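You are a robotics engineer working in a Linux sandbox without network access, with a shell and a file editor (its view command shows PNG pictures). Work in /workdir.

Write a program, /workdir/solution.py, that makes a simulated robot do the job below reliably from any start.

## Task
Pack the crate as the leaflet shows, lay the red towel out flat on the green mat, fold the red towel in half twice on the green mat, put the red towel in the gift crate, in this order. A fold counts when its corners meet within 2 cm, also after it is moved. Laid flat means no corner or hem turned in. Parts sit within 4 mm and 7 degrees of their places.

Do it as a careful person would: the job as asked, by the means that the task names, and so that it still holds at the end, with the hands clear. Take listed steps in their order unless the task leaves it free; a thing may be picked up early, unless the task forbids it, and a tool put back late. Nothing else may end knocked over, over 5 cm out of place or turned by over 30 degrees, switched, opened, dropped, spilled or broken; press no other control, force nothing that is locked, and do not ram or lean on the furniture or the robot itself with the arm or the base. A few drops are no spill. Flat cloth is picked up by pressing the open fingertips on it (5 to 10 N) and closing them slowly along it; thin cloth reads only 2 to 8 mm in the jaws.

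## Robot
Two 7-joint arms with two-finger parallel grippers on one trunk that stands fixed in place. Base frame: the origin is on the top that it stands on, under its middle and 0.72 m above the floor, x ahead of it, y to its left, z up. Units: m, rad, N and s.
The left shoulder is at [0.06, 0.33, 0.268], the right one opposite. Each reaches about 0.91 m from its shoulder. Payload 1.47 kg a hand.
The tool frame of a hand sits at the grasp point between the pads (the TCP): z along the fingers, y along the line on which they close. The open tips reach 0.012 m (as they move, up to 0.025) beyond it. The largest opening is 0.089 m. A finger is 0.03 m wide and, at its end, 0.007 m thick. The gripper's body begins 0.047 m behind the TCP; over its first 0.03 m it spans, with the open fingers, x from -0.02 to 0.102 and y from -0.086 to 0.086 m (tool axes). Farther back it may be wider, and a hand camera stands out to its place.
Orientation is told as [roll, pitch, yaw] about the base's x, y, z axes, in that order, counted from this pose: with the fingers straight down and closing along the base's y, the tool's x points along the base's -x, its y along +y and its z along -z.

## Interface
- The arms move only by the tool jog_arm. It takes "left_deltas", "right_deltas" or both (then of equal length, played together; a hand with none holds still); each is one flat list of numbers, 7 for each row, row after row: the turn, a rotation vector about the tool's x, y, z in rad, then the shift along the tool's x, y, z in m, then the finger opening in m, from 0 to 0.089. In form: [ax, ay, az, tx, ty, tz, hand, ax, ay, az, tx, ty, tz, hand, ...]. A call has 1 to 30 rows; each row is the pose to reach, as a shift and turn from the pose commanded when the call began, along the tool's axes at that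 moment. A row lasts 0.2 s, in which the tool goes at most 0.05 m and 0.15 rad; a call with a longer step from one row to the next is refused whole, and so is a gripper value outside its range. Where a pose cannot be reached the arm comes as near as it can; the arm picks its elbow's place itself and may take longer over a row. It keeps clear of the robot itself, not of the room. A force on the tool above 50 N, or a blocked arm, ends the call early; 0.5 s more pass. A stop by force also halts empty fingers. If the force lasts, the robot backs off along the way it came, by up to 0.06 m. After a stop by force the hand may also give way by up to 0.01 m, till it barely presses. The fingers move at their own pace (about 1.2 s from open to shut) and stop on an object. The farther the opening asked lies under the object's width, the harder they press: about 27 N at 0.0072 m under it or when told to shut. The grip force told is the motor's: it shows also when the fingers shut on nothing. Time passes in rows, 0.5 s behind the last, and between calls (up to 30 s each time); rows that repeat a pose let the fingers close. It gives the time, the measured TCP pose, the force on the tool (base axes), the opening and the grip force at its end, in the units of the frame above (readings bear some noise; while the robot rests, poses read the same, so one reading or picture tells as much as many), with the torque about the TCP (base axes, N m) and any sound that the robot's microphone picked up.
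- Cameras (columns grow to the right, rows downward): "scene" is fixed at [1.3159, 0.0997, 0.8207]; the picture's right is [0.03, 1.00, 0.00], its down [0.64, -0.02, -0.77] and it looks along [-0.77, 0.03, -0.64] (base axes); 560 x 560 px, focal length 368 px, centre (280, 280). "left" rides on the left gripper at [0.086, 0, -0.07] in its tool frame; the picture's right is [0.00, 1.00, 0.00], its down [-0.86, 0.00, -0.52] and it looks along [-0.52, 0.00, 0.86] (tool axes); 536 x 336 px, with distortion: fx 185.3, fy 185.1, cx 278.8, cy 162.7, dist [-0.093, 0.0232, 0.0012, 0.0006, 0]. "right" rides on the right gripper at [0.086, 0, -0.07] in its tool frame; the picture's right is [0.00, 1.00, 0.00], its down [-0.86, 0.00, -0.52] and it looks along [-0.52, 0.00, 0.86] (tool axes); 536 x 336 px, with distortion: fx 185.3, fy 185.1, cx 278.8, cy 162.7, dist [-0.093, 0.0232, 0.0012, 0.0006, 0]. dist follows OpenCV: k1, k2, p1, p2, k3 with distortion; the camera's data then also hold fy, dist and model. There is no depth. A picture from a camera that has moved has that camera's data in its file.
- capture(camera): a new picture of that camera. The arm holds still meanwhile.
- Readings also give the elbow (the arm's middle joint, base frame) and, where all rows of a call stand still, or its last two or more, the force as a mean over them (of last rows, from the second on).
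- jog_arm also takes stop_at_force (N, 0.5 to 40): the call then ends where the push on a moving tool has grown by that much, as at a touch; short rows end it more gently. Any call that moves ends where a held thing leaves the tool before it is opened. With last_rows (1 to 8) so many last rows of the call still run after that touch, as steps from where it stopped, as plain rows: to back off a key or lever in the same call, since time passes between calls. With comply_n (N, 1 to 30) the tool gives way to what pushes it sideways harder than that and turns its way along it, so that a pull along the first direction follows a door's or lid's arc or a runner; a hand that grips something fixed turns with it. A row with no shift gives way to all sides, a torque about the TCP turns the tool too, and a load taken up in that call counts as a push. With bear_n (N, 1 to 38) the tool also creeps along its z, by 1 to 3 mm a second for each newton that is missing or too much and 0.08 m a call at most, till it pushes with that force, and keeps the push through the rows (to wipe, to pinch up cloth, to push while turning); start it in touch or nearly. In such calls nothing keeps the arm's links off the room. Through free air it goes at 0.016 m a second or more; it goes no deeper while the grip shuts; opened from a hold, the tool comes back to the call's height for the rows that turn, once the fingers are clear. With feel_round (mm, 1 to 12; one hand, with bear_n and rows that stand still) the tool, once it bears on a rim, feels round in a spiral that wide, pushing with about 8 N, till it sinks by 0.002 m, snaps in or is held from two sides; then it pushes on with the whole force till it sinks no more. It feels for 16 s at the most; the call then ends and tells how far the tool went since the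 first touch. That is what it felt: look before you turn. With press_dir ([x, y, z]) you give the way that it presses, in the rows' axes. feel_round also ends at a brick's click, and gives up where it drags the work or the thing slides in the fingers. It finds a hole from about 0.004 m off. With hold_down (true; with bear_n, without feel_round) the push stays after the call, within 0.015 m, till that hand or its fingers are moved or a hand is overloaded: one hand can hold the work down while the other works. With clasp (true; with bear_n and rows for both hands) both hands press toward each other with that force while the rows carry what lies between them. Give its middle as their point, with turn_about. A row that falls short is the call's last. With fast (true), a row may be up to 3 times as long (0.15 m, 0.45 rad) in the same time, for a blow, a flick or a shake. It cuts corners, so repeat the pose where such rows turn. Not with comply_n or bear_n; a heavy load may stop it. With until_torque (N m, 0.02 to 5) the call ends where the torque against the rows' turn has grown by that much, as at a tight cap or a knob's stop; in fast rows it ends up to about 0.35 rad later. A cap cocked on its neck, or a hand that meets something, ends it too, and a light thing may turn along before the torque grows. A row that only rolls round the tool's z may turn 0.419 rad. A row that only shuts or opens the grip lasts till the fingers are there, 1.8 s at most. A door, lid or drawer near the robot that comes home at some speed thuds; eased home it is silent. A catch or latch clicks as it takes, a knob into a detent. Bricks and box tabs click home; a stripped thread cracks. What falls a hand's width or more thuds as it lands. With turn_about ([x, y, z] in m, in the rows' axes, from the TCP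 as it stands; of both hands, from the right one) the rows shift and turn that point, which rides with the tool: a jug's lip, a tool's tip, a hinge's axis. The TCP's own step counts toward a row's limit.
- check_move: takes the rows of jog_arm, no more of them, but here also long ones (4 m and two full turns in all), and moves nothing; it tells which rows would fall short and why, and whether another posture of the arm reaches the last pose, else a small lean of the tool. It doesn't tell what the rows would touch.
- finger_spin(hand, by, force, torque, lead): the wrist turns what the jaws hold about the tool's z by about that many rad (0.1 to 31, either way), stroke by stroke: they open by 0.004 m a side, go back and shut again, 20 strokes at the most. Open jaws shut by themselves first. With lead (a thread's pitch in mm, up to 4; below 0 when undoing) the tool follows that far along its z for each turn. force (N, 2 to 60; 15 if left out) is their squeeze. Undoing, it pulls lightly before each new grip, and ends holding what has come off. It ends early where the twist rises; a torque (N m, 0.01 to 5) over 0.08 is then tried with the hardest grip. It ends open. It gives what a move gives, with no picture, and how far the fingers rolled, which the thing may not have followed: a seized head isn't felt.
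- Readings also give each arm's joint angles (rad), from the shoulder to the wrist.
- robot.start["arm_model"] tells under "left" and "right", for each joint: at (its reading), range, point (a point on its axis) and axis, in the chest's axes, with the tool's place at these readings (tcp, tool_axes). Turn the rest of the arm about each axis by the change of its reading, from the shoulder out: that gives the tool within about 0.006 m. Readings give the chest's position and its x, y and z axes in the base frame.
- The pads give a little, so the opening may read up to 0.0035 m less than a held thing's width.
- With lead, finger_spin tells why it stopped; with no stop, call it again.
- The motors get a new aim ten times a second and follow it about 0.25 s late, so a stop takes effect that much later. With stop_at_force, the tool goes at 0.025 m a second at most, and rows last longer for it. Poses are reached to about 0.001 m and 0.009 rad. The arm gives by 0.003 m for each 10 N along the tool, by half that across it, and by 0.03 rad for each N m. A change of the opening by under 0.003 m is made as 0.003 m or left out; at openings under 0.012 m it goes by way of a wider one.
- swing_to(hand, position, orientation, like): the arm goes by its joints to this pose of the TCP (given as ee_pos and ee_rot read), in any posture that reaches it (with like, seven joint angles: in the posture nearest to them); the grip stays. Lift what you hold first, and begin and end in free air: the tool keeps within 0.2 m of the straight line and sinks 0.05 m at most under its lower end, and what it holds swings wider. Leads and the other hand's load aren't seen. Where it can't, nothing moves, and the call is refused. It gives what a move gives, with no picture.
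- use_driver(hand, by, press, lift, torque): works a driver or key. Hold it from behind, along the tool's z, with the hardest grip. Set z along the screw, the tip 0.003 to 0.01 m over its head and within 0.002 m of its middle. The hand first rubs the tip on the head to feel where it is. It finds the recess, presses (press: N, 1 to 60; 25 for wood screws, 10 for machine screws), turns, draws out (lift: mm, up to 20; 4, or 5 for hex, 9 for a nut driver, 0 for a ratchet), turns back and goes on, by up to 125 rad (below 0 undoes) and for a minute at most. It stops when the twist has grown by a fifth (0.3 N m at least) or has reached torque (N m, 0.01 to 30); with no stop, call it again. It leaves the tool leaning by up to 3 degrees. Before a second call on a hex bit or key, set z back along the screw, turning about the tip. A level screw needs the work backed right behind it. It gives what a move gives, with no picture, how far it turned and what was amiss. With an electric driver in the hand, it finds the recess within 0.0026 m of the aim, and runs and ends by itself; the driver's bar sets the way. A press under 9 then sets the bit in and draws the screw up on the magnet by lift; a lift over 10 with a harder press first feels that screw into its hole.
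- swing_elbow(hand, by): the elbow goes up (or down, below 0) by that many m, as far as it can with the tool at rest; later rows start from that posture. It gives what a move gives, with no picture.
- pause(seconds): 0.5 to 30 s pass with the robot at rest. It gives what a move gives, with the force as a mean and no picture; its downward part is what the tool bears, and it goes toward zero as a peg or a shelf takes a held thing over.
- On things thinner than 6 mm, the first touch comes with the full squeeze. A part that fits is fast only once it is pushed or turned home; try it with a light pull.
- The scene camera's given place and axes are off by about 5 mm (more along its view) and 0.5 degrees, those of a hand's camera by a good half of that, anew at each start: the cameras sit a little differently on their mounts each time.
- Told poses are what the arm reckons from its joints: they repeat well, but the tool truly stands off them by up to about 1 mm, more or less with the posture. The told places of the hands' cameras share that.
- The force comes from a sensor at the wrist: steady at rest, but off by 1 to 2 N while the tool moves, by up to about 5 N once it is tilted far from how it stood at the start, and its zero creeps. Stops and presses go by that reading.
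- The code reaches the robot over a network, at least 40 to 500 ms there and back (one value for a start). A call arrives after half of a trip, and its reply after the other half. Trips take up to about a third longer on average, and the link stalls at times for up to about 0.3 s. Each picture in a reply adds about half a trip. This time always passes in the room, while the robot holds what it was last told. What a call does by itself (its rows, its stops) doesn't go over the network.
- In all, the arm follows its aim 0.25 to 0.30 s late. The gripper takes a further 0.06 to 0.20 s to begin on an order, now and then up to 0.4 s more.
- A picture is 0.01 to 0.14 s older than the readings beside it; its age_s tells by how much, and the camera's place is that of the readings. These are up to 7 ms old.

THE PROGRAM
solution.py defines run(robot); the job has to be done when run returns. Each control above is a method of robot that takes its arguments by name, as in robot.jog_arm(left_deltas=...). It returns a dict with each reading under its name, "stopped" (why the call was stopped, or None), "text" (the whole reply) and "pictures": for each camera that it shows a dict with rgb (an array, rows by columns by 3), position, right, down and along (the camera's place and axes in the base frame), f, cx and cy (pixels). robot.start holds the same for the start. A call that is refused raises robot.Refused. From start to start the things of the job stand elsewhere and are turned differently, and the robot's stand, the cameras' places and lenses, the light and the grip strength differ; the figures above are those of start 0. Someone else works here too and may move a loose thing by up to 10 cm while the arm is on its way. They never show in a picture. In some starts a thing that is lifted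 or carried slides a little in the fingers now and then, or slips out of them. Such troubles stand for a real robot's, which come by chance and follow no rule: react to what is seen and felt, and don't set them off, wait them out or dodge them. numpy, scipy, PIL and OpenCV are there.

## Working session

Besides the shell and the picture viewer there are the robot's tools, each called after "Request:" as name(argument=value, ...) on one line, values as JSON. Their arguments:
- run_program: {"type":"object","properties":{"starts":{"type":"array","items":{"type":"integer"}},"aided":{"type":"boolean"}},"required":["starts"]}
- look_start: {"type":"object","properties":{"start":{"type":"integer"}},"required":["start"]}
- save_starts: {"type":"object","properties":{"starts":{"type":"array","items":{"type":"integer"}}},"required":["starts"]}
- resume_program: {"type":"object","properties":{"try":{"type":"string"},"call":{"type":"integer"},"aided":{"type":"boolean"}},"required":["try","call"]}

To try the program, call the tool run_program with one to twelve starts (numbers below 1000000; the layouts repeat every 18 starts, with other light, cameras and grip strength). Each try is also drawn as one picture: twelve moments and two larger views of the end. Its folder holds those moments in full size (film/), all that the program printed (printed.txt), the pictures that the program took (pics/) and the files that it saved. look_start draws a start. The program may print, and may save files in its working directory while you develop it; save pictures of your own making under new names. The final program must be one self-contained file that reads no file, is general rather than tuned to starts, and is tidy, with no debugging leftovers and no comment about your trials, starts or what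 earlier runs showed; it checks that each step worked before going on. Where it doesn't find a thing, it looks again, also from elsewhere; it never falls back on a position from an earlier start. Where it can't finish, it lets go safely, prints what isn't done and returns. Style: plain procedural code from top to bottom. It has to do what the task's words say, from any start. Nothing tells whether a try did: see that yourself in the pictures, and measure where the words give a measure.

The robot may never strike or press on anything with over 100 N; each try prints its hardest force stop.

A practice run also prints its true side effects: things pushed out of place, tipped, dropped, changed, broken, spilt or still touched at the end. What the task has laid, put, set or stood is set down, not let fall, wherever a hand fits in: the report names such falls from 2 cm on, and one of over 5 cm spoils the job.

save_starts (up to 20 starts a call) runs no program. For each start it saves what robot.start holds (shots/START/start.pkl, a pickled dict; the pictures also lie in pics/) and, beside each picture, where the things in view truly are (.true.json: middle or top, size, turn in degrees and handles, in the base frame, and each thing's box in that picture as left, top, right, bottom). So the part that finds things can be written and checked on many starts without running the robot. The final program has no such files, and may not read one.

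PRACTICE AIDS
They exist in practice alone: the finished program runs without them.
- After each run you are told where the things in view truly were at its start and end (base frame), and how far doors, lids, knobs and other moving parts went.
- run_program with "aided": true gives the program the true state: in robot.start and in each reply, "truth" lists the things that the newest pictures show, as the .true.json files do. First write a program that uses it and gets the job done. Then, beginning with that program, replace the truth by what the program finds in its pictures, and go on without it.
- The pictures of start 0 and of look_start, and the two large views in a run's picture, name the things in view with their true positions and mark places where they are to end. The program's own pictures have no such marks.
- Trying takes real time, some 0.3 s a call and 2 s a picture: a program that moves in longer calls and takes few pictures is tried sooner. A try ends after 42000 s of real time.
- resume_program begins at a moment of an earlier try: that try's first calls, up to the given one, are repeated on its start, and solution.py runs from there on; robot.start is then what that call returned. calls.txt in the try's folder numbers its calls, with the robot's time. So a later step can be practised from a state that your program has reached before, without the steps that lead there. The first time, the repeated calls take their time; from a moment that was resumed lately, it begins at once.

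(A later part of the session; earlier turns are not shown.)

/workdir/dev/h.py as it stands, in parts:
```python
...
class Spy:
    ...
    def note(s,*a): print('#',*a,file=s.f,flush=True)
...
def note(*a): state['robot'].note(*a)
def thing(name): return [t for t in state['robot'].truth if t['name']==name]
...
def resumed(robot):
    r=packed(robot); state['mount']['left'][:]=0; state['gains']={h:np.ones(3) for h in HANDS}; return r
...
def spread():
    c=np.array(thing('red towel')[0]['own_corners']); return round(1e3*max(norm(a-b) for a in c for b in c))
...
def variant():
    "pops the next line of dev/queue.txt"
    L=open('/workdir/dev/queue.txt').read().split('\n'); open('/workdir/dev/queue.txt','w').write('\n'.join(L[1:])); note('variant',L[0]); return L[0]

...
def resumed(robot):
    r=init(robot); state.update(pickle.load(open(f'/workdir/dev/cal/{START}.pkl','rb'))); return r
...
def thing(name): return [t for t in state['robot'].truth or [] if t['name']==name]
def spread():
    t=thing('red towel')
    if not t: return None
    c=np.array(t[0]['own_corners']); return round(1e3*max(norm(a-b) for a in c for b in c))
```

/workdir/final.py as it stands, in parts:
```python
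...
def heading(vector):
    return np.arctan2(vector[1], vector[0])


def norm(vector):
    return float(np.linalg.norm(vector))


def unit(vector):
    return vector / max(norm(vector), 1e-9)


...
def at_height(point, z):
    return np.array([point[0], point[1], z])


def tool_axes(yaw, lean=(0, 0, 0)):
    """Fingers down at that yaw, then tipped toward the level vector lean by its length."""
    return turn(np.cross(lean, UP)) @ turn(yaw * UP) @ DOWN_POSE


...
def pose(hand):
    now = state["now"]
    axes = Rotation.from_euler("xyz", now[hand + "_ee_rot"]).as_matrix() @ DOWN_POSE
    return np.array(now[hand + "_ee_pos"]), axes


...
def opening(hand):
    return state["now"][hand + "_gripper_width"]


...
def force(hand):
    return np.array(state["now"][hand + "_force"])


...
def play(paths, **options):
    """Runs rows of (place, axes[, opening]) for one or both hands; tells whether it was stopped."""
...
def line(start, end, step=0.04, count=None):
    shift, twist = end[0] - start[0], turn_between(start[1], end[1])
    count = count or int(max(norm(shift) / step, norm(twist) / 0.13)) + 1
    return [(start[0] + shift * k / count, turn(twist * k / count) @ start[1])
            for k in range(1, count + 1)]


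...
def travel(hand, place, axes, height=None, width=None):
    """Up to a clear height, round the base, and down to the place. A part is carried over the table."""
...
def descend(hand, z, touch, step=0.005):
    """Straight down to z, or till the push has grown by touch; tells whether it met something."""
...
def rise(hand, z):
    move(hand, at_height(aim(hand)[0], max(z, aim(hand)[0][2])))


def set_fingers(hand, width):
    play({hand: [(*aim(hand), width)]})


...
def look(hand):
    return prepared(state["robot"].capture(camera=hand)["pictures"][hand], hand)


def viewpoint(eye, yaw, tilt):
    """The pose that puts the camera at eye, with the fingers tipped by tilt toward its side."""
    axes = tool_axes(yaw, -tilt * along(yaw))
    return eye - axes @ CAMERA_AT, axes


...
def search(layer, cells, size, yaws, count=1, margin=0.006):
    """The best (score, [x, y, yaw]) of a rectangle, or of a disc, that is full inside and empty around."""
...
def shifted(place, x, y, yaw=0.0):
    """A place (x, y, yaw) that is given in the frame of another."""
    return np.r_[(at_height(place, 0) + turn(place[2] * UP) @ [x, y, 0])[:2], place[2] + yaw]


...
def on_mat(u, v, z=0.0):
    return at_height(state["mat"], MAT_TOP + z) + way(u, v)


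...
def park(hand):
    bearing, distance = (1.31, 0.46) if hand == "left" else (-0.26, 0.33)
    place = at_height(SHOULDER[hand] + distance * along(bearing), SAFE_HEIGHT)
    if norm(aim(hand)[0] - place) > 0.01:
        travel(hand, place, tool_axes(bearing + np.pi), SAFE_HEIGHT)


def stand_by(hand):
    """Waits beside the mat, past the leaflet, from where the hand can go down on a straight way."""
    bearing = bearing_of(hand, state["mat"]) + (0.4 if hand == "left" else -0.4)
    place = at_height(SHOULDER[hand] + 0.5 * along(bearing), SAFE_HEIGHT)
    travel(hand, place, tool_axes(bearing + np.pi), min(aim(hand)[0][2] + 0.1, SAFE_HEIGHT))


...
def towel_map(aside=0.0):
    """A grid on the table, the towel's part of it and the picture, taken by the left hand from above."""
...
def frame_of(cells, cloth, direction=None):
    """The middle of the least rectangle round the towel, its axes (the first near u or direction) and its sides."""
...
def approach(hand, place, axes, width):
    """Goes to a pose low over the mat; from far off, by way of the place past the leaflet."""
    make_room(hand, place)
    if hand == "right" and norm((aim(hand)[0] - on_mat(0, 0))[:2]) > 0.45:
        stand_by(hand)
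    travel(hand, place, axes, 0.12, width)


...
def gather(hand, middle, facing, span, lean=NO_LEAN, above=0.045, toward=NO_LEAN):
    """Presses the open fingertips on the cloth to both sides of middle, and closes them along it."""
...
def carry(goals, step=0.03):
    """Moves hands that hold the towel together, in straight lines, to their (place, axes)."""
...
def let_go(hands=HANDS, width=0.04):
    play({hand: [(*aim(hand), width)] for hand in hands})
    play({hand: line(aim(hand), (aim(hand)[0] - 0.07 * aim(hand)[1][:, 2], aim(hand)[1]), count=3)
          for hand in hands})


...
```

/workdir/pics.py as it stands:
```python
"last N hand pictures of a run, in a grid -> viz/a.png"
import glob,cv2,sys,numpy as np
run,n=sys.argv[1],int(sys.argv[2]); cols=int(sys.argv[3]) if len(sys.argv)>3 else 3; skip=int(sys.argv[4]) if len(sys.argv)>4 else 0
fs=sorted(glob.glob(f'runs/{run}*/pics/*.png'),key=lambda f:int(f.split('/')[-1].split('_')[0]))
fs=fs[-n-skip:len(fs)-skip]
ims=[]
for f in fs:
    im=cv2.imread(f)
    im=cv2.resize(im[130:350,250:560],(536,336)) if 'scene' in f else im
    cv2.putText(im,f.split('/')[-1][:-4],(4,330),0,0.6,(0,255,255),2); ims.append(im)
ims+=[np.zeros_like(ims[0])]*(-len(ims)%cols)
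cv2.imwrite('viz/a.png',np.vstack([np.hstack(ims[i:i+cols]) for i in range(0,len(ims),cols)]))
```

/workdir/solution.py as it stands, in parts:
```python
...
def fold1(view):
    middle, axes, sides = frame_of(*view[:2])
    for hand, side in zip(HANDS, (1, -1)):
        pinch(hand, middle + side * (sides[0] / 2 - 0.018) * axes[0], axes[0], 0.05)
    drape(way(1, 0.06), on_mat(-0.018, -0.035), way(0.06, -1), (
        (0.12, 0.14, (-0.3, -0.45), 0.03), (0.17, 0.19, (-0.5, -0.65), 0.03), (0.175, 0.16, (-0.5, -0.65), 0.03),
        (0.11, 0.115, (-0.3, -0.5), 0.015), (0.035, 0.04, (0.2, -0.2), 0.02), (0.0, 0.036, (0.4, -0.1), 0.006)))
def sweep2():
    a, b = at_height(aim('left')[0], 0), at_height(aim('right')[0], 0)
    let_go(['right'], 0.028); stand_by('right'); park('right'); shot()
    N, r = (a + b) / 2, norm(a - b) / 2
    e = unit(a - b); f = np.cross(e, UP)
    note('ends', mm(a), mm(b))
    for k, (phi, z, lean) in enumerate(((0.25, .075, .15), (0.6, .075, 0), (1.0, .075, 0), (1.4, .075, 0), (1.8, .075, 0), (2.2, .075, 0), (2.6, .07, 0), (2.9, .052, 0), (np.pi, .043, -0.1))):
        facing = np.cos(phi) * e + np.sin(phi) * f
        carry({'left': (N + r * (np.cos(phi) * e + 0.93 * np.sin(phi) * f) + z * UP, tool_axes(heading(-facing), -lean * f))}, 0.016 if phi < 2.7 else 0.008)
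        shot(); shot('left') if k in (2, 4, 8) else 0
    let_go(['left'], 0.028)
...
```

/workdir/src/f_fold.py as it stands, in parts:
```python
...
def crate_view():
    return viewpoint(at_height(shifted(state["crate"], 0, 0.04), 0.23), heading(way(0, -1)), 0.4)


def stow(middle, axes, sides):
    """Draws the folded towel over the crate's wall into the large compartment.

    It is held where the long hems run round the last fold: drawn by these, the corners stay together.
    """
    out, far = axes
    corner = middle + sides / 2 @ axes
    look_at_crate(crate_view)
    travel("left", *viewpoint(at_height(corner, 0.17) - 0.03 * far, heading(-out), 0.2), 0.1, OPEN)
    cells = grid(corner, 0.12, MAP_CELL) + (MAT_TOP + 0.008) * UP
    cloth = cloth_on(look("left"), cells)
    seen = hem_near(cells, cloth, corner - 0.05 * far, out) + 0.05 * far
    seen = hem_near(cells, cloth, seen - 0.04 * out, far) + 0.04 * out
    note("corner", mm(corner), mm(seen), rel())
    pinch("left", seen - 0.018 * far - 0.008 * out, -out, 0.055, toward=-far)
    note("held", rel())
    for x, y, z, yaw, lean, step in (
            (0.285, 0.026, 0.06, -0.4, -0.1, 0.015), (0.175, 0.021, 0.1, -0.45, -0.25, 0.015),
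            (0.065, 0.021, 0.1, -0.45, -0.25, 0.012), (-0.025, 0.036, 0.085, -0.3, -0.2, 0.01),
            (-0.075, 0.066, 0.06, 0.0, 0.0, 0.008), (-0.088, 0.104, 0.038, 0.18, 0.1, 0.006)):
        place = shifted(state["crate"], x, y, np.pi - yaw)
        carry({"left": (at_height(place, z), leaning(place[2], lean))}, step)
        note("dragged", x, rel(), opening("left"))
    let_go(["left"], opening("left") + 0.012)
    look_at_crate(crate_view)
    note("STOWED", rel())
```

View /workdir/viz/a.png

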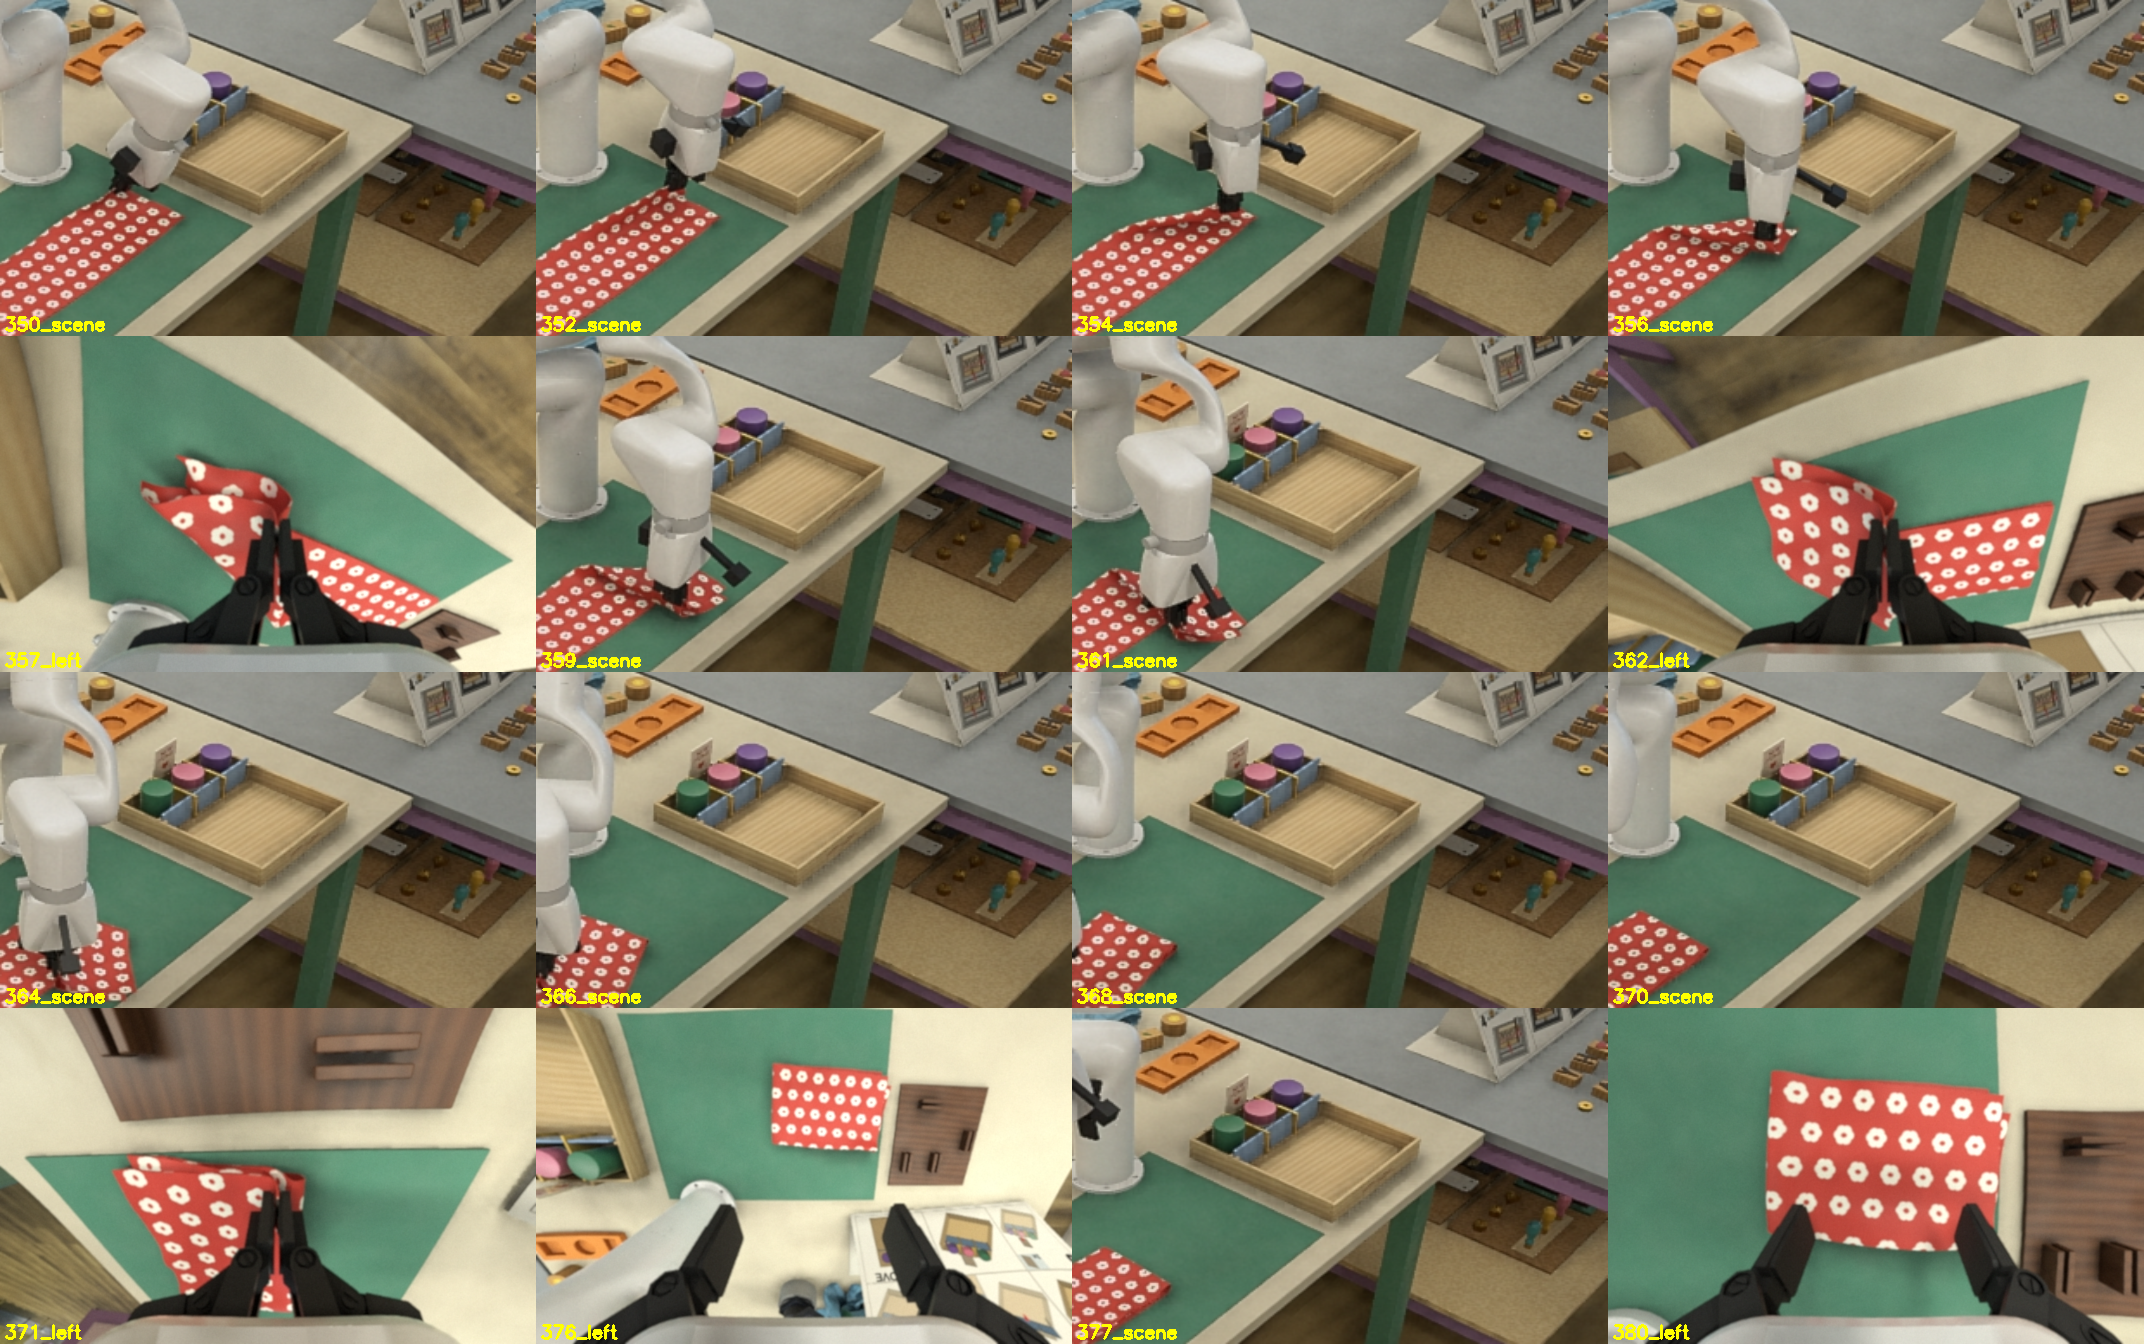

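```bash
cd /workdir; python - <<'E'
s=open('solution.py').read()
i=s.index('def sweep2')
s=s[:i]+'''def C(): return np.array([toM(p) for p in thing('red towel')[0]['own_corners']])[[2,1,0,3]]
def rel():
    c=C()*1e3; return ' '.join('(%d,%d,%d)'%tuple(p) for p in np.round(np.r_[c[:1],c[1:]-c[0]*[1,1,0]])), spread()
import dev.h; dev.h.rel=rel
def sweep2():
    a, b = at_height(aim('left')[0], 0), at_height(aim('right')[0], 0)
    let_go(['right'], 0.028); stand_by('right'); park('right')
    N, r = (a + b) / 2, norm(a - b) / 2
    e = unit(a - b); f = np.cross(e, UP)
    for k, (phi, z, lean) in enumerate(((0.25, .075, -.15), (0.6, .075, 0), (1.0, .07, 0), (1.4, .06, -.2), (1.8, .056, -.4), (2.2, .056, -.5), (2.6, .056, -.5), (2.9, .056, -.5), (np.pi-0.04, .056, -0.5))):
        facing = np.cos(phi) * e + np.sin(phi) * f; forth = np.cross(facing, UP)
        carry({'left': (N + r * (np.cos(phi) * e + 0.95 * np.sin(phi) * f) + z * UP, tool_axes(heading(-facing), lean * forth))}, 0.016 if phi < 2.7 else 0.008)
        note(phi, rel()); look('left') if k in (4, 7, 8) else 0
    let_go(['left'], 0.02); note('released', rel())
def closeup():
    c=M2(C().mean(0)); travel('left',*viewpoint(at_height(c,0.17)+way(0.04,0.0),heading(way(0,-1)),0.4),0.1,OPEN); look('left'); note('close',rel())
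def M2(c): return on_mat(c[0],c[1])
def slide(z):
    c=C(); goal=(c[:3].min(0)+c[:3].max(0))/2; d=way(*(goal-c[3])[:2]); note('slide',np.round((goal-c[3])[:2]*1e3))
    if norm(d)<0.005: return
    place=M2(c[3])+way(0.04,-0.035)
    approach('left',at_height(place,z+0.03),tool_axes(heading(way(0,-1))),0.02)
    descend('left',z-0.02,2.0,step=0.002); st=aim('left'); end=(st[0]+d,st[1]); note('touched',st[0][2],rel())
    play({'left':[st]+line(st,end,0.003)+[end]*2},bear_n=3.0); note('slid',rel())
    rise('left',0.08); closeup()
@guarded
def run(robot):
    r=resumed(robot); view=towel_map()
    fold1(view); sweep2(); closeup(); slide(0.04)
    view = cells, cloth, _ = towel_map(-0.1); fr=frame_of(cells,cloth); note('folded',mm(fr[0]),fr[2],rel())
    if spread()<35:
        stow(*fr); closeup(); slide(0.045)
'''
open('solution.py','w').write(s)
E
```

```text
(no output)
```

Request:
resume_program(try="115_start201", call=271, aided=true)

```text
start 201: the program ran to its end; ended at 784 s after 88 calls; force stops 0; side effects: none; picture: runs/119_start201/film.png
truly, at the start (base frame, m): long divider middle [0.544, 0.056, 0.031], turned -135.0 degrees; short divider middle [0.47, 0.067, 0.031], turned -135.0 degrees; short divider middle [0.428, 0.11, 0.031], turned -135.0 degrees; greeting board middle [0.527, 0.166, 0.049], turned 135.0 degrees; tea tin middle [0.704, 0.18, 0.035], turned 71.0 degrees; candle tin middle [0.596, 0.281, 0.031], turned -21.0 degrees; cocoa tin middle [0.632, 0.0, 0.033], turned 160.0 degrees; red towel middle [0.345, 0.393, 0.025], its own corners [[0.369, 0.409, 0.005], [0.255, 0.412, 0.004], [0.386, 0.334, 0.051], [0.486, 0.324, 0.004]], 22% lying open; green mat top [0.29, 0.368, 0.003], turned 135.0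 degrees; gift crate top [0.064, 0.686, 0.005], turned 135.0 degrees; gift crate leaflet middle [0.363, -0.118, 0.133], turned 138.0 degrees
truly, at the end (base frame, m): long divider middle [-0.004, 0.619, 0.03], turned -45.0 degrees; short divider middle [0.0, 0.567, 0.03], turned -135.0 degrees; short divider middle [-0.055, 0.623, 0.03], turned -135.0 degrees; greeting board middle [-0.066, 0.556, 0.065], turned -45.0 degrees; tea tin middle [0.024, 0.533, 0.04], turned -142.0 degrees; candle tin middle [-0.032, 0.592, 0.036], turned 119.0 degrees; cocoa tin middle [-0.087, 0.647, 0.038], turned -36.0 degrees; red towel middle [0.058, 0.745, 0.018], its own corners [[0.139, 0.732, 0.03], [0.141, 0.734, 0.011], [0.141, 0.739, 0.006], [0.137, 0.733, 0.031]], 14% lying open; green mat top [0.29, 0.368, 0.003], turned 135.0 degrees; gift crate top [0.064, 0.687, 0.005], turned 135.0 degrees; gift crate middle [0.032, 0.655, 0.021], turned 135.0 degrees; gift crate leaflet middle [0.363, -0.118, 0.133], turned 138.0 degrees
```

```bash
cd /workdir; grep '^#' runs/119_start201/log.txt | cut -c3-150 | tail -n +8; python pics.py 119 12 4
```

```text
drape 0.035 0.04 ('(174,124,2) (-221,111,3) (-221,114,1) (176,121,1)', 0.48, 0.033)
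drape 0.0 0.036 ('(177,84,2) (-218,74,3) (-218,77,1) (178,81,1)', 0.49, 0.029)
0.25 ('(-218,77,1) (0,-3,4) (395,9,2) (397,4,1)', 397)
0.6 ('(-218,77,1) (0,-3,4) (394,10,2) (397,4,1)', 397)
1.0 ('(-218,77,1) (0,-3,4) (379,29,10) (392,1,14)', 392)
1.4 ('(-218,77,1) (0,-3,4) (330,72,3) (346,57,6)', 351)
1.8 ('(-218,77,1) (0,-3,4) (259,104,3) (268,101,14)', 288)
2.2 ('(-218,77,1) (0,-3,4) (179,109,3) (181,111,6)', 213)
2.6 ('(-218,77,1) (0,-3,4) (91,85,3) (93,88,6)', 130)
2.9 ('(-218,77,1) (0,-3,4) (38,47,2) (36,49,4)', 63)
3.101592653589793 ('(-218,77,1) (-1,-5,3) (7,14,6) (6,16,15)', 25)
released ('(-218,77,1) (-1,-5,3) (8,15,7) (8,16,16)', 26)
close ('(-218,77,1) (-1,-5,3) (8,15,7) (8,16,16)', 26)
slide [ -4. -11.]
touched 0.0349 ('(-218,77,1) (0,-4,4) (8,16,5) (9,14,15)', 23)
slid ('(-218,77,1) (0,-6,7) (8,4,17) (4,1,17)', 19)
close ('(-218,77,1) (-1,-5,3) (6,11,11) (4,4,17)', 19)
map ('(-212,88,11) (-219,72,3) (-218,77,1) (-215,81,17)', 0.26, 0.023)
folded (-120,16,0) [0.1997 0.1424] ('(-218,77,1) (-1,-5,3) (6,11,11) (4,4,17)', 19)
crate [  35.7793  658.8009 5498.7192] 0.95
corner (-21,89,0) (-23,90,0) ('(-218,77,1) (-1,-5,3) (6,11,11) (4,4,17)', 19)
gathered left (-31,71,0) 0.0039 27.8
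held ('(-210,83,1) (-1,-4,2) (5,11,11) (5,8,13)', 18)
dragged 0.285 ('(-58,131,1) (-4,-2,2) (9,11,10) (8,8,13)', 20) 0.0039
dragged 0.175 ('(82,143,1) (-4,-1,2) (10,10,11) (9,8,13)', 19) 0.0039
dragged 0.065 ('(195,147,1) (-4,-1,2) (9,9,13) (6,8,16)', 20) 0.0039
dragged -0.025 ('(276,155,4) (-2,-1,10) (13,3,26) (11,2,27)', 26) 0.0039
dragged -0.075 ('(290,150,3) (-3,0,5) (8,8,21) (8,6,23)', 22) 0.0039
dragged -0.088 ('(290,144,3) (-2,-1,5) (6,12,19) (6,11,21)', 22) 0.0039
crate [  35.6245  658.661  5498.8309] 0.8
STOWED ('(369,155,3) (-3,-4,8) (-6,-4,26) (-4,-7,27)', 25)
close ('(369,155,3) (-3,-4,8) (-6,-4,26) (-4,-7,27)', 25)
slide [1. 5.]
touched 0.0414 ('(369,155,3) (-3,-4,8) (-3,-7,27) (-1,-8,28)', 26)
slid ('(370,156,3) (-4,-4,9) (-3,-8,27) (-1,-9,29)', 28)
close ('(369,155,3) (-4,-4,8) (-4,-6,27) (-1,-7,28)', 26)
```

View /workdir/viz/a.png

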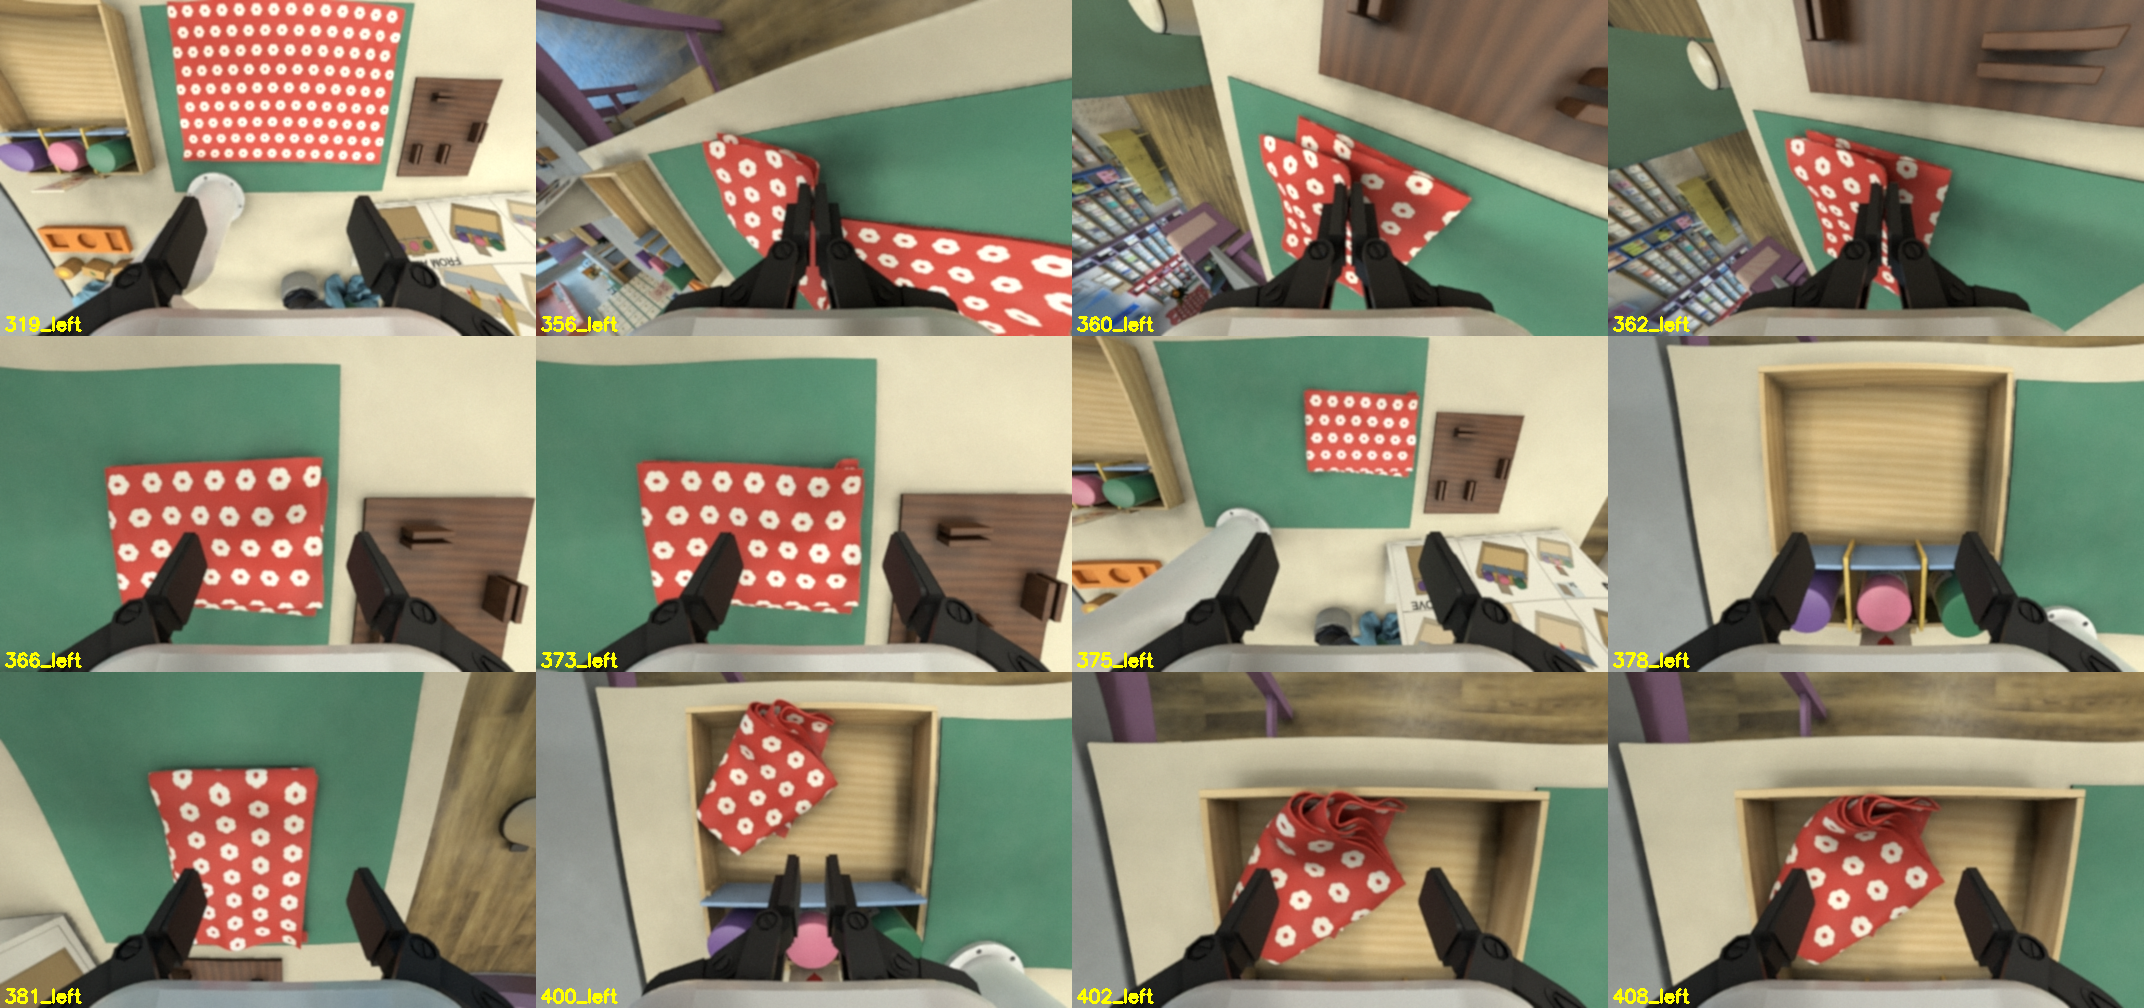

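```bash
cd /workdir; python - <<'E'
import re,glob
for f in sorted(glob.glob('runs/0[67]*/log.txt')+glob.glob('runs/08[0-3]*/log.txt')+glob.glob('runs/115*/log.txt')):
    out=[]
    for l in open(f):
        m=re.search(r"^# (\w+).*?'((?:\(-?\d+,-?\d+,-?\d+\) ?){4})', ([\d.]+), ([\d.]+)",l)
        if m and float(m[3])>=0.96:
            c=[tuple(map(int,x.split(','))) for x in re.findall(r'\(([^)]*)\)',m[2])]
            s=m[1][:4]+':'+','.join(('F' if p[1]>50 else 'n')+('l' if p[0]>0 else 'r')+str(p[2]) for p in c)
            if not out or out[-1].split(':')[1]!=s.split(':')[1]: out.append(s)
    if out: print(f.split('/')[1],' '.join(out))
E
python - <<'E'
import cv2,numpy as np
z=lambda i,k:cv2.resize(i,None,fx=k,fy=k,interpolation=cv2.INTER_CUBIC)
R='/workdir/runs/119_start201/pics/'
a=z(cv2.imread(R+'366_left.png')[105:185,265:345],6); b=z(cv2.imread(R+'373_left.png')[105:185,265:345],6); c=z(cv2.imread(R+'402_left.png')[105:215,200:310],480/110)
cv2.imwrite('/workdir/viz/a.png',np.hstack([a,b,c]))
E
```

```text
069_start5 smoo:Fl1,Fr1,nr1,nl17
074_start6 smoo:nr4,Fl18,nl4,nr0
076_start13 map:Fl1,Fr1,nr18,nl21
079_start13 smoo:Fl1,Fr1,nr12,nl11
115_start200 map:nl6,nr8,Fr1,Fl5
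115_start201 map:Fl1,Fr1,nr11,nl14
115_start202 smoo:Fl1,Fr10,nr8,nl16 smoo:Fl1,Fr10,nr8,nl20
115_start203 map:Fl0,Fr1,nr6,nl1
```

View /workdir/viz/a.png

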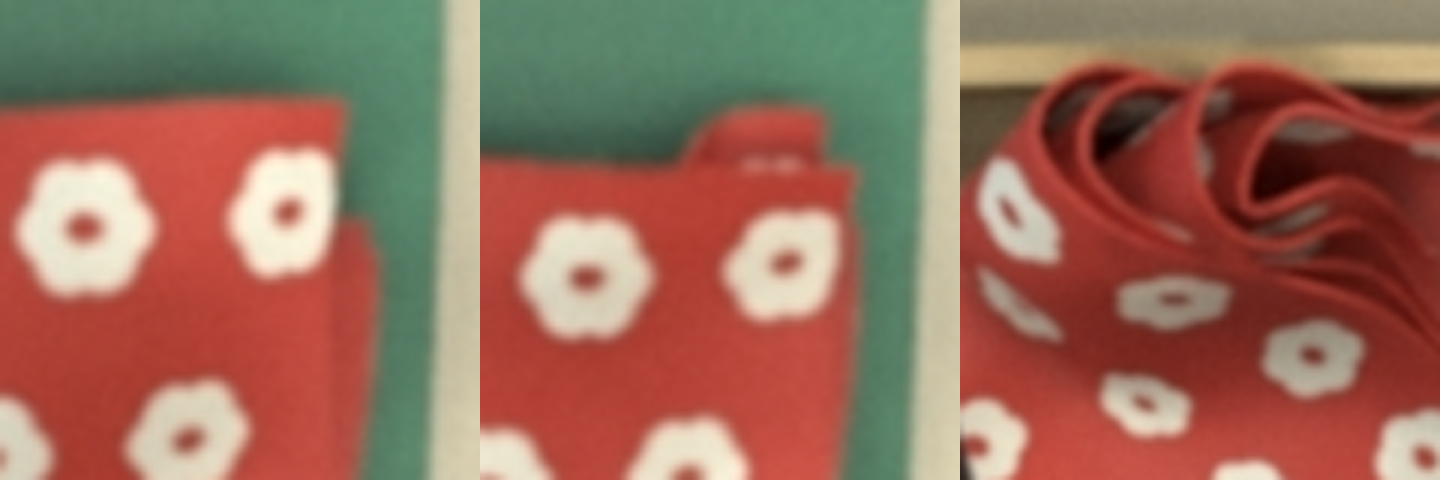

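```bash
cd /workdir; python - <<'E'
import sys; sys.path.insert(0,'dev'); from ed import F
with F('f_fold.py') as f:
    f.rep('''            (0.285, 0.026, 0.06, -0.4, -0.1, 0.015), (0.175, 0.021, 0.1, -0.45, -0.25, 0.015),
            (0.065, 0.021, 0.1, -0.45, -0.25, 0.012), (-0.025, 0.036, 0.085, -0.3, -0.2, 0.01),
            (-0.075, 0.066, 0.06, 0.0, 0.0, 0.008), (-0.088, 0.104, 0.038, 0.18, 0.1, 0.006)):''','''            (0.285, 0.02, 0.06, -0.4, -0.1, 0.015), (0.175, 0.012, 0.1, -0.45, -0.25, 0.015),
            (0.065, 0.012, 0.1, -0.45, -0.25, 0.012), (-0.025, 0.026, 0.085, -0.3, -0.2, 0.01),
            (-0.072, 0.056, 0.06, 0.0, 0.0, 0.008), (-0.085, 0.096, 0.048, 0.18, 0.1, 0.006)):''')
    f.rep('''    let_go(["left"], opening("left") + 0.012)
''','''    set_fingers("left", 0.05)
    note("opened", rel())
    rise("left", 0.07)
    set_fingers("left", OPEN)
''')
s=open('solution.py').read()
s=s.replace('(np.pi-0.04, .056, -0.5)','(np.pi+0.03, .056, -0.5)')
i=s.index('@guarded')
s=s[:i]+'''def side(p,d,z=0.06,far=0.09):
    # camera on side d of p, looking back at it
    ax=tool_axes(heading(-d),-0.55*d); eye=at_height(p+far*d,z+0.03)
    travel('left',eye-ax@CAMERA_AT,ax,0.12,OPEN); look('left')
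@guarded
def run(robot):
    r=resumed(robot); view=towel_map()
    fold1(view); sweep2(); closeup()
    view = cells, cloth, _ = towel_map(-0.1); fr=frame_of(cells,cloth); note('folded',mm(fr[0]),fr[2],rel())
    if spread()<35:
        stow(*fr); closeup(); side(M2(C().mean(0)),way(-1,0.0),0.11,0.06)
'''
open('solution.py','w').write(s)
E
```

```text
(no output)
```

Request:
resume_program(try="115_start201", call=271, aided=true)

```text
start 201: the program ran to its end; ended at 760 s after 77 calls; force stops 0; side effects: none; picture: runs/120_start201/film.png
truly, at the start (base frame, m): long divider middle [0.544, 0.056, 0.031], turned -135.0 degrees; short divider middle [0.47, 0.067, 0.031], turned -135.0 degrees; short divider middle [0.428, 0.11, 0.031], turned -135.0 degrees; greeting board middle [0.527, 0.166, 0.049], turned 135.0 degrees; tea tin middle [0.704, 0.18, 0.035], turned 71.0 degrees; candle tin middle [0.596, 0.281, 0.031], turned -21.0 degrees; cocoa tin middle [0.632, 0.0, 0.033], turned 160.0 degrees; red towel middle [0.345, 0.393, 0.025], its own corners [[0.369, 0.409, 0.005], [0.255, 0.412, 0.004], [0.386, 0.334, 0.051], [0.486, 0.324, 0.004]], 22% lying open; green mat top [0.29, 0.368, 0.003], turned 135.0 degrees; gift crate top [0.064, 0.686, 0.005], turned 135.0 degrees; gift crate leaflet middle [0.363, -0.118, 0.133], turned 138.0 degrees
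truly, at the end (base frame, m): long divider middle [-0.003, 0.619, 0.03], turned -45.0 degrees; short divider middle [0.0, 0.567, 0.03], turned -135.0 degrees; short divider middle [-0.055, 0.623, 0.03], turned -135.0 degrees; greeting board middle [-0.066, 0.556, 0.065], turned -45.0 degrees; tea tin middle [0.024, 0.533, 0.04], turned -142.0 degrees; candle tin middle [-0.032, 0.592, 0.036], turned 119.0 degrees; cocoa tin middle [-0.087, 0.647, 0.038], turned -36.0 degrees; red towel middle [0.082, 0.695, 0.01], its own corners [[0.197, 0.687, 0.016], [0.194, 0.679, 0.008], [0.194, 0.678, 0.006], [0.176, 0.707, 0.018]], 26% lying open; green mat top [0.29, 0.368, 0.003], turned 135.0 degrees; gift crate top [0.064, 0.687, 0.005], turned 135.0 degrees; gift crate middle [0.033, 0.655, 0.021], turned 135.0 degrees; gift crate leaflet middle [0.363, -0.118, 0.133], turned 138.0 degrees
```

```bash
cd /workdir; grep '^#' runs/120_start201/log.txt | cut -c3-150 | tail -n +9; python pics.py 120 9 3
```

```text
drape 0.0 0.036 ('(178,85,4) (-218,73,3) (-219,75,1) (179,82,1)', 0.49, 0.029)
0.25 ('(-219,75,1) (1,-2,3) (396,12,5) (398,7,1)', 398)
0.6 ('(-219,75,1) (1,-2,3) (395,13,4) (398,7,1)', 398)
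1.0 ('(-219,75,1) (1,-2,3) (380,34,12) (393,5,13)', 393)
1.4 ('(-219,75,1) (1,-2,3) (327,79,2) (345,57,1)', 350)
1.8 ('(-219,75,1) (1,-2,3) (257,108,1) (270,100,4)', 288)
2.2 ('(-219,75,1) (1,-2,3) (173,114,2) (181,113,5)', 214)
2.6 ('(-219,75,1) (1,-2,3) (84,88,2) (91,90,6)', 129)
2.9 ('(-219,75,1) (1,-2,3) (29,47,1) (35,50,4)', 62)
3.171592653589793 ('(-219,75,1) (1,-4,3) (-7,-1,4) (-3,3,8)', 9)
released ('(-219,75,1) (1,-4,3) (-7,-1,5) (-3,3,8)', 9)
close ('(-219,75,1) (1,-4,3) (-7,-1,5) (-3,3,8)', 9)
map ('(-226,74,5) (-218,71,3) (-219,75,1) (-222,78,8)', 0.26, 0.02)
folded (-121,16,0) [0.2004 0.1397] ('(-219,75,1) (1,-4,3) (-7,-1,5) (-3,3,8)', 9)
crate [  35.7545  658.8223 5498.9573] 0.97
corner (-25,92,0) (-27,90,0) ('(-219,75,1) (1,-4,3) (-7,-1,5) (-3,3,8)', 9)
gathered left (-34,72,0) 0.0033 27.5
held ('(-208,83,1) (0,-3,3) (-4,1,5) (18,8,11)', 24)
dragged 0.285 ('(-47,143,1) (-1,-2,3) (4,4,6) (26,1,9)', 28) 0.0027
dragged 0.175 ('(96,151,1) (-1,-3,3) (5,2,5) (26,-5,14)', 30) 0.0027
dragged 0.065 ('(206,151,1) (-1,-2,3) (4,2,7) (22,-4,18)', 28) 0.0027
dragged -0.025 ('(290,157,4) (0,0,6) (12,1,23) (30,0,13)', 31) 0.0027
dragged -0.072 ('(293,155,3) (0,0,5) (7,3,21) (29,3,15)', 32) 0.0027
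dragged -0.085 ('(289,149,3) (1,1,5) (4,8,14) (33,8,15)', 36) 0.0027
opened ('(289,149,3) (0,1,5) (4,9,13) (33,8,15)', 36)
crate [  35.6762  658.877  5497.856 ] 0.97
STOWED ('(288,150,3) (1,1,5) (4,8,13) (33,8,15)', 36)
close ('(288,150,3) (1,1,5) (4,8,13) (33,8,15)', 36)
```

View /workdir/viz/a.png

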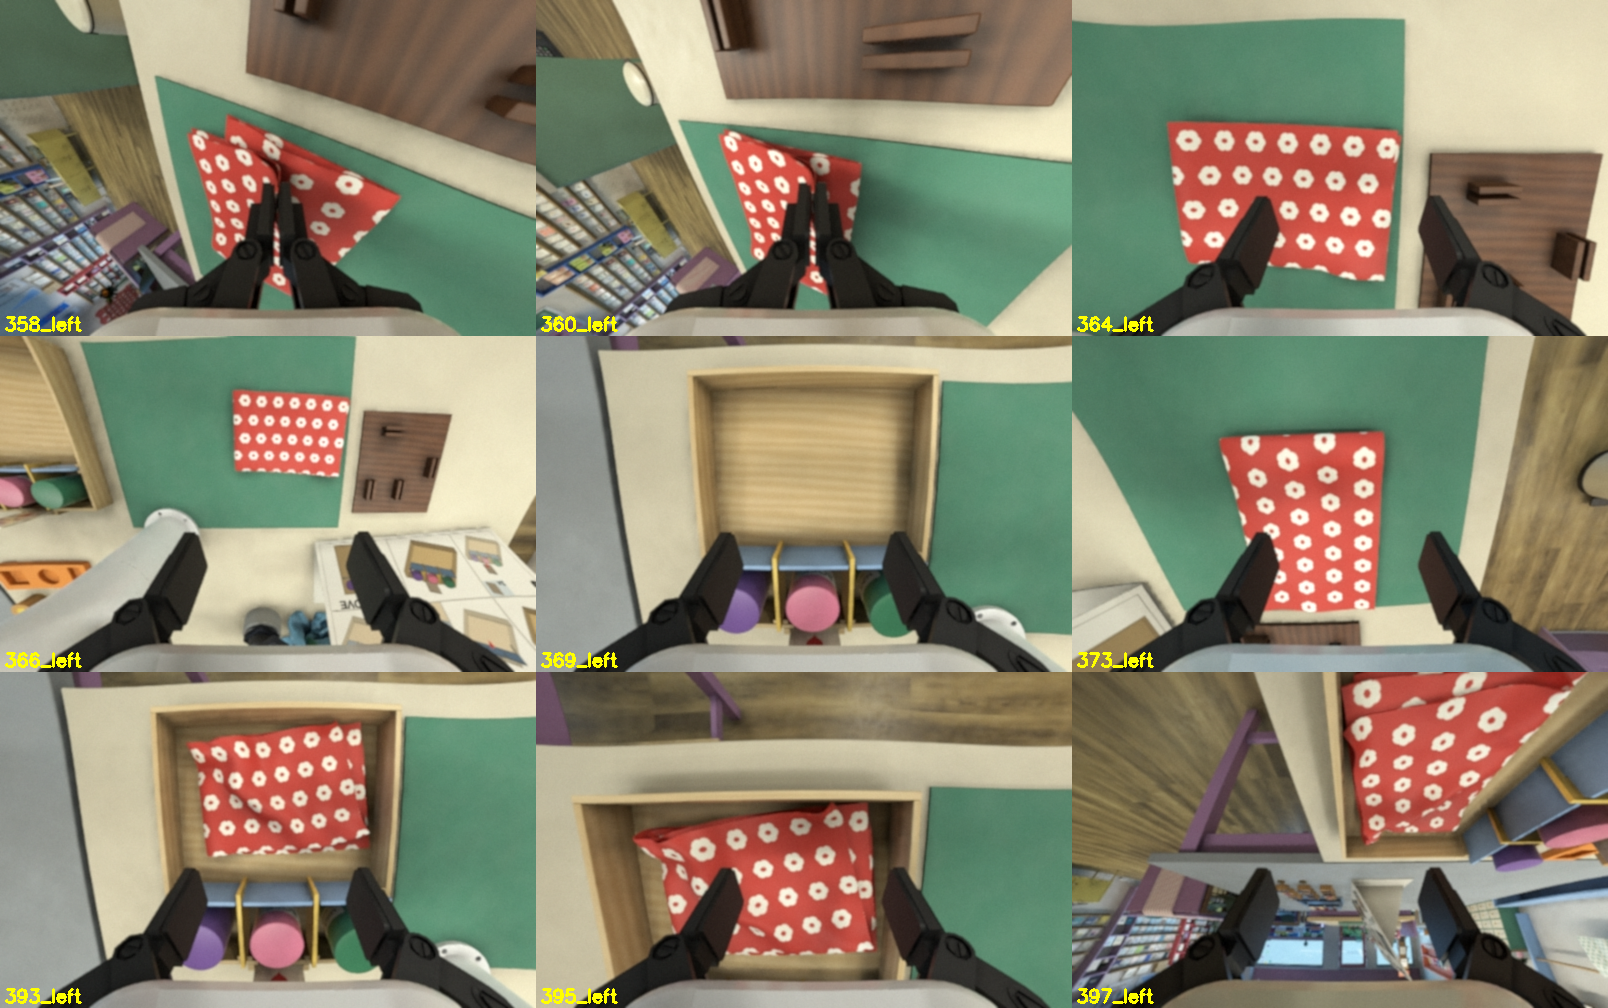

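```bash
cd /workdir; grep -n -B3 -A1 "^# folded" runs/120_start201/log.txt | cut -c1-120; head -3 runs/120_start201/calls.txt | cut -c1-100;  sed -n '314,322p' runs/120_start201/calls.txt | cut -c1-100; tail -2 runs/120_start201/calls.txt | cut -c1-100; cp solution.py dev/exp120.py
```

```text
74-47 jog_a t=695.6 (2) l n=8 p=[0.3258, 0.2619, 0.2741] r=[0.002, 0.201, -2.361] F=[0.3, -0.3, 0.2] T=[0.07, 0.06, 0.0]
75-48 capture {'camera': 'left'}
76-# map ('(-226,74,5) (-218,71,3) (-219,75,1) (-222,78,8)', 0.26, 0.02)
77:# folded (-121,16,0) [0.2004 0.1397] ('(-219,75,1) (1,-4,3) (-7,-1,5) (-3,3,8)', 9)
78-49 jog_a t=700.8 (3) l n=20 p=[0.0271, 0.65, 0.1316] r=[0.002, 0.402, -2.358] F=[0.1, -0.5, 0.5] T=[0.05, 0.05, 0.03]
1 5.3 s jog_arm
2 5.5 s capture
3 7.8 s jog_arm
314 687.6 s jog_arm
315 689.0 s jog_arm
316 692.7 s jog_arm
317 693.0 s capture
318 695.6 s jog_arm
319 695.9 s capture
320 700.8 s jog_arm
321 703.1 s swing_elbow
322 703.5 s capture
347 759.4 s jog_arm
348 759.6 s capture
```

```bash
cd /workdir; cat > solution.py <<'E'
import sys; sys.path.insert(0,'/workdir')
from dev.h import *
def C(): return np.array([toM(p) for p in thing('red towel')[0]['own_corners']])[[2,1,0,3]]
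def rel():
    c=C()*1e3; return ' '.join('(%d,%d,%d)'%tuple(p) for p in np.round(np.r_[c[:1],c[1:]-c[0]*[1,1,0]])), spread()
def M2(c): return on_mat(c[0],c[1])
def slide(z,lift):
    c=C(); goal=(c[:3].min(0)+c[:3].max(0))/2; d=way(*(goal-c[3])[:2]); note('slide',np.round((goal-c[3])[:2]*1e3))
    if norm(d)<0.007: return
    place=M2(c[3])+way(0.06,-0.045)
    approach('left',at_height(place,z+0.03),tool_axes(heading(way(0,-1))),0.02)
    descend('left',z-0.02,1.5,step=0.002); note('touched',aim('left')[0][2],force('left'))
    st=(aim('left')[0]+lift*UP,aim('left')[1]); end=(st[0]+d,st[1])
    play({'left':[st]+line(st,end,0.003)}); note('slid',pose('left')[0][2],force('left'),rel())
    rise('left',0.08); travel('left',*crate_view(),0.1,OPEN); look('left'); note('after',rel())
def drag(y,yend,turned,z=0.095,lean=-0.25,base=np.pi):
    for x, y, z, yaw, lean, step in (
            (0.285, y, 0.06, -turned, lean/2, 0.02), (0.175, y, z, -turned, lean, 0.02),
            (0.065, y, z, -turned, lean, 0.015), (-0.025, y, 0.08, -turned, lean, 0.012),
            (-0.072, (y+yend)/2, 0.06, -turned/2, 0.0, 0.01), (-0.085, yend, 0.048, 0, 0.05, 0.008)):
        place = shifted(state["crate"], x, y, base - yaw)
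        carry({"left": (at_height(place, z), tool_axes(place[2], lean*way(1,0)))}, step)
        note(x, rel(), opening("left"))
        if x==0.065: state['robot'].capture(camera='scene')
    set_fingers("left", 0.05); rise("left", 0.07); travel('left',*crate_view(),0.1,OPEN); look('left'); note('STOWED',rel())
@guarded
def run(robot):
    r=resumed(robot); state['crate']=np.array([0.03575,0.6588,5.499]); B=on_mat(-0.027,0.090); out,far=way(0.998,0.06),way(-0.06,0.998)
    def along_(d,span,bite,lean=0.0):
        gather('left',B-(d+span/2)*far-bite*out,-out,span,toward=far,lean=-lean*out); note('held',rel()); look('left')
    exec(variant())
E
cat > dev/queue.txt <<'E'
along_(0.025,0.06,0.008); drag(0.03,0.078,0.3); slide(0.045,0.001)
along_(0.045,0.075,0.008); drag(0.045,0.058,0.1); slide(0.045,0.001)
along_(0.035,0.06,0.018,0.4); drag(0.04,0.068,0.2,lean=-0.5); slide(0.045,0.001)
E
```

```text
(no output)
```

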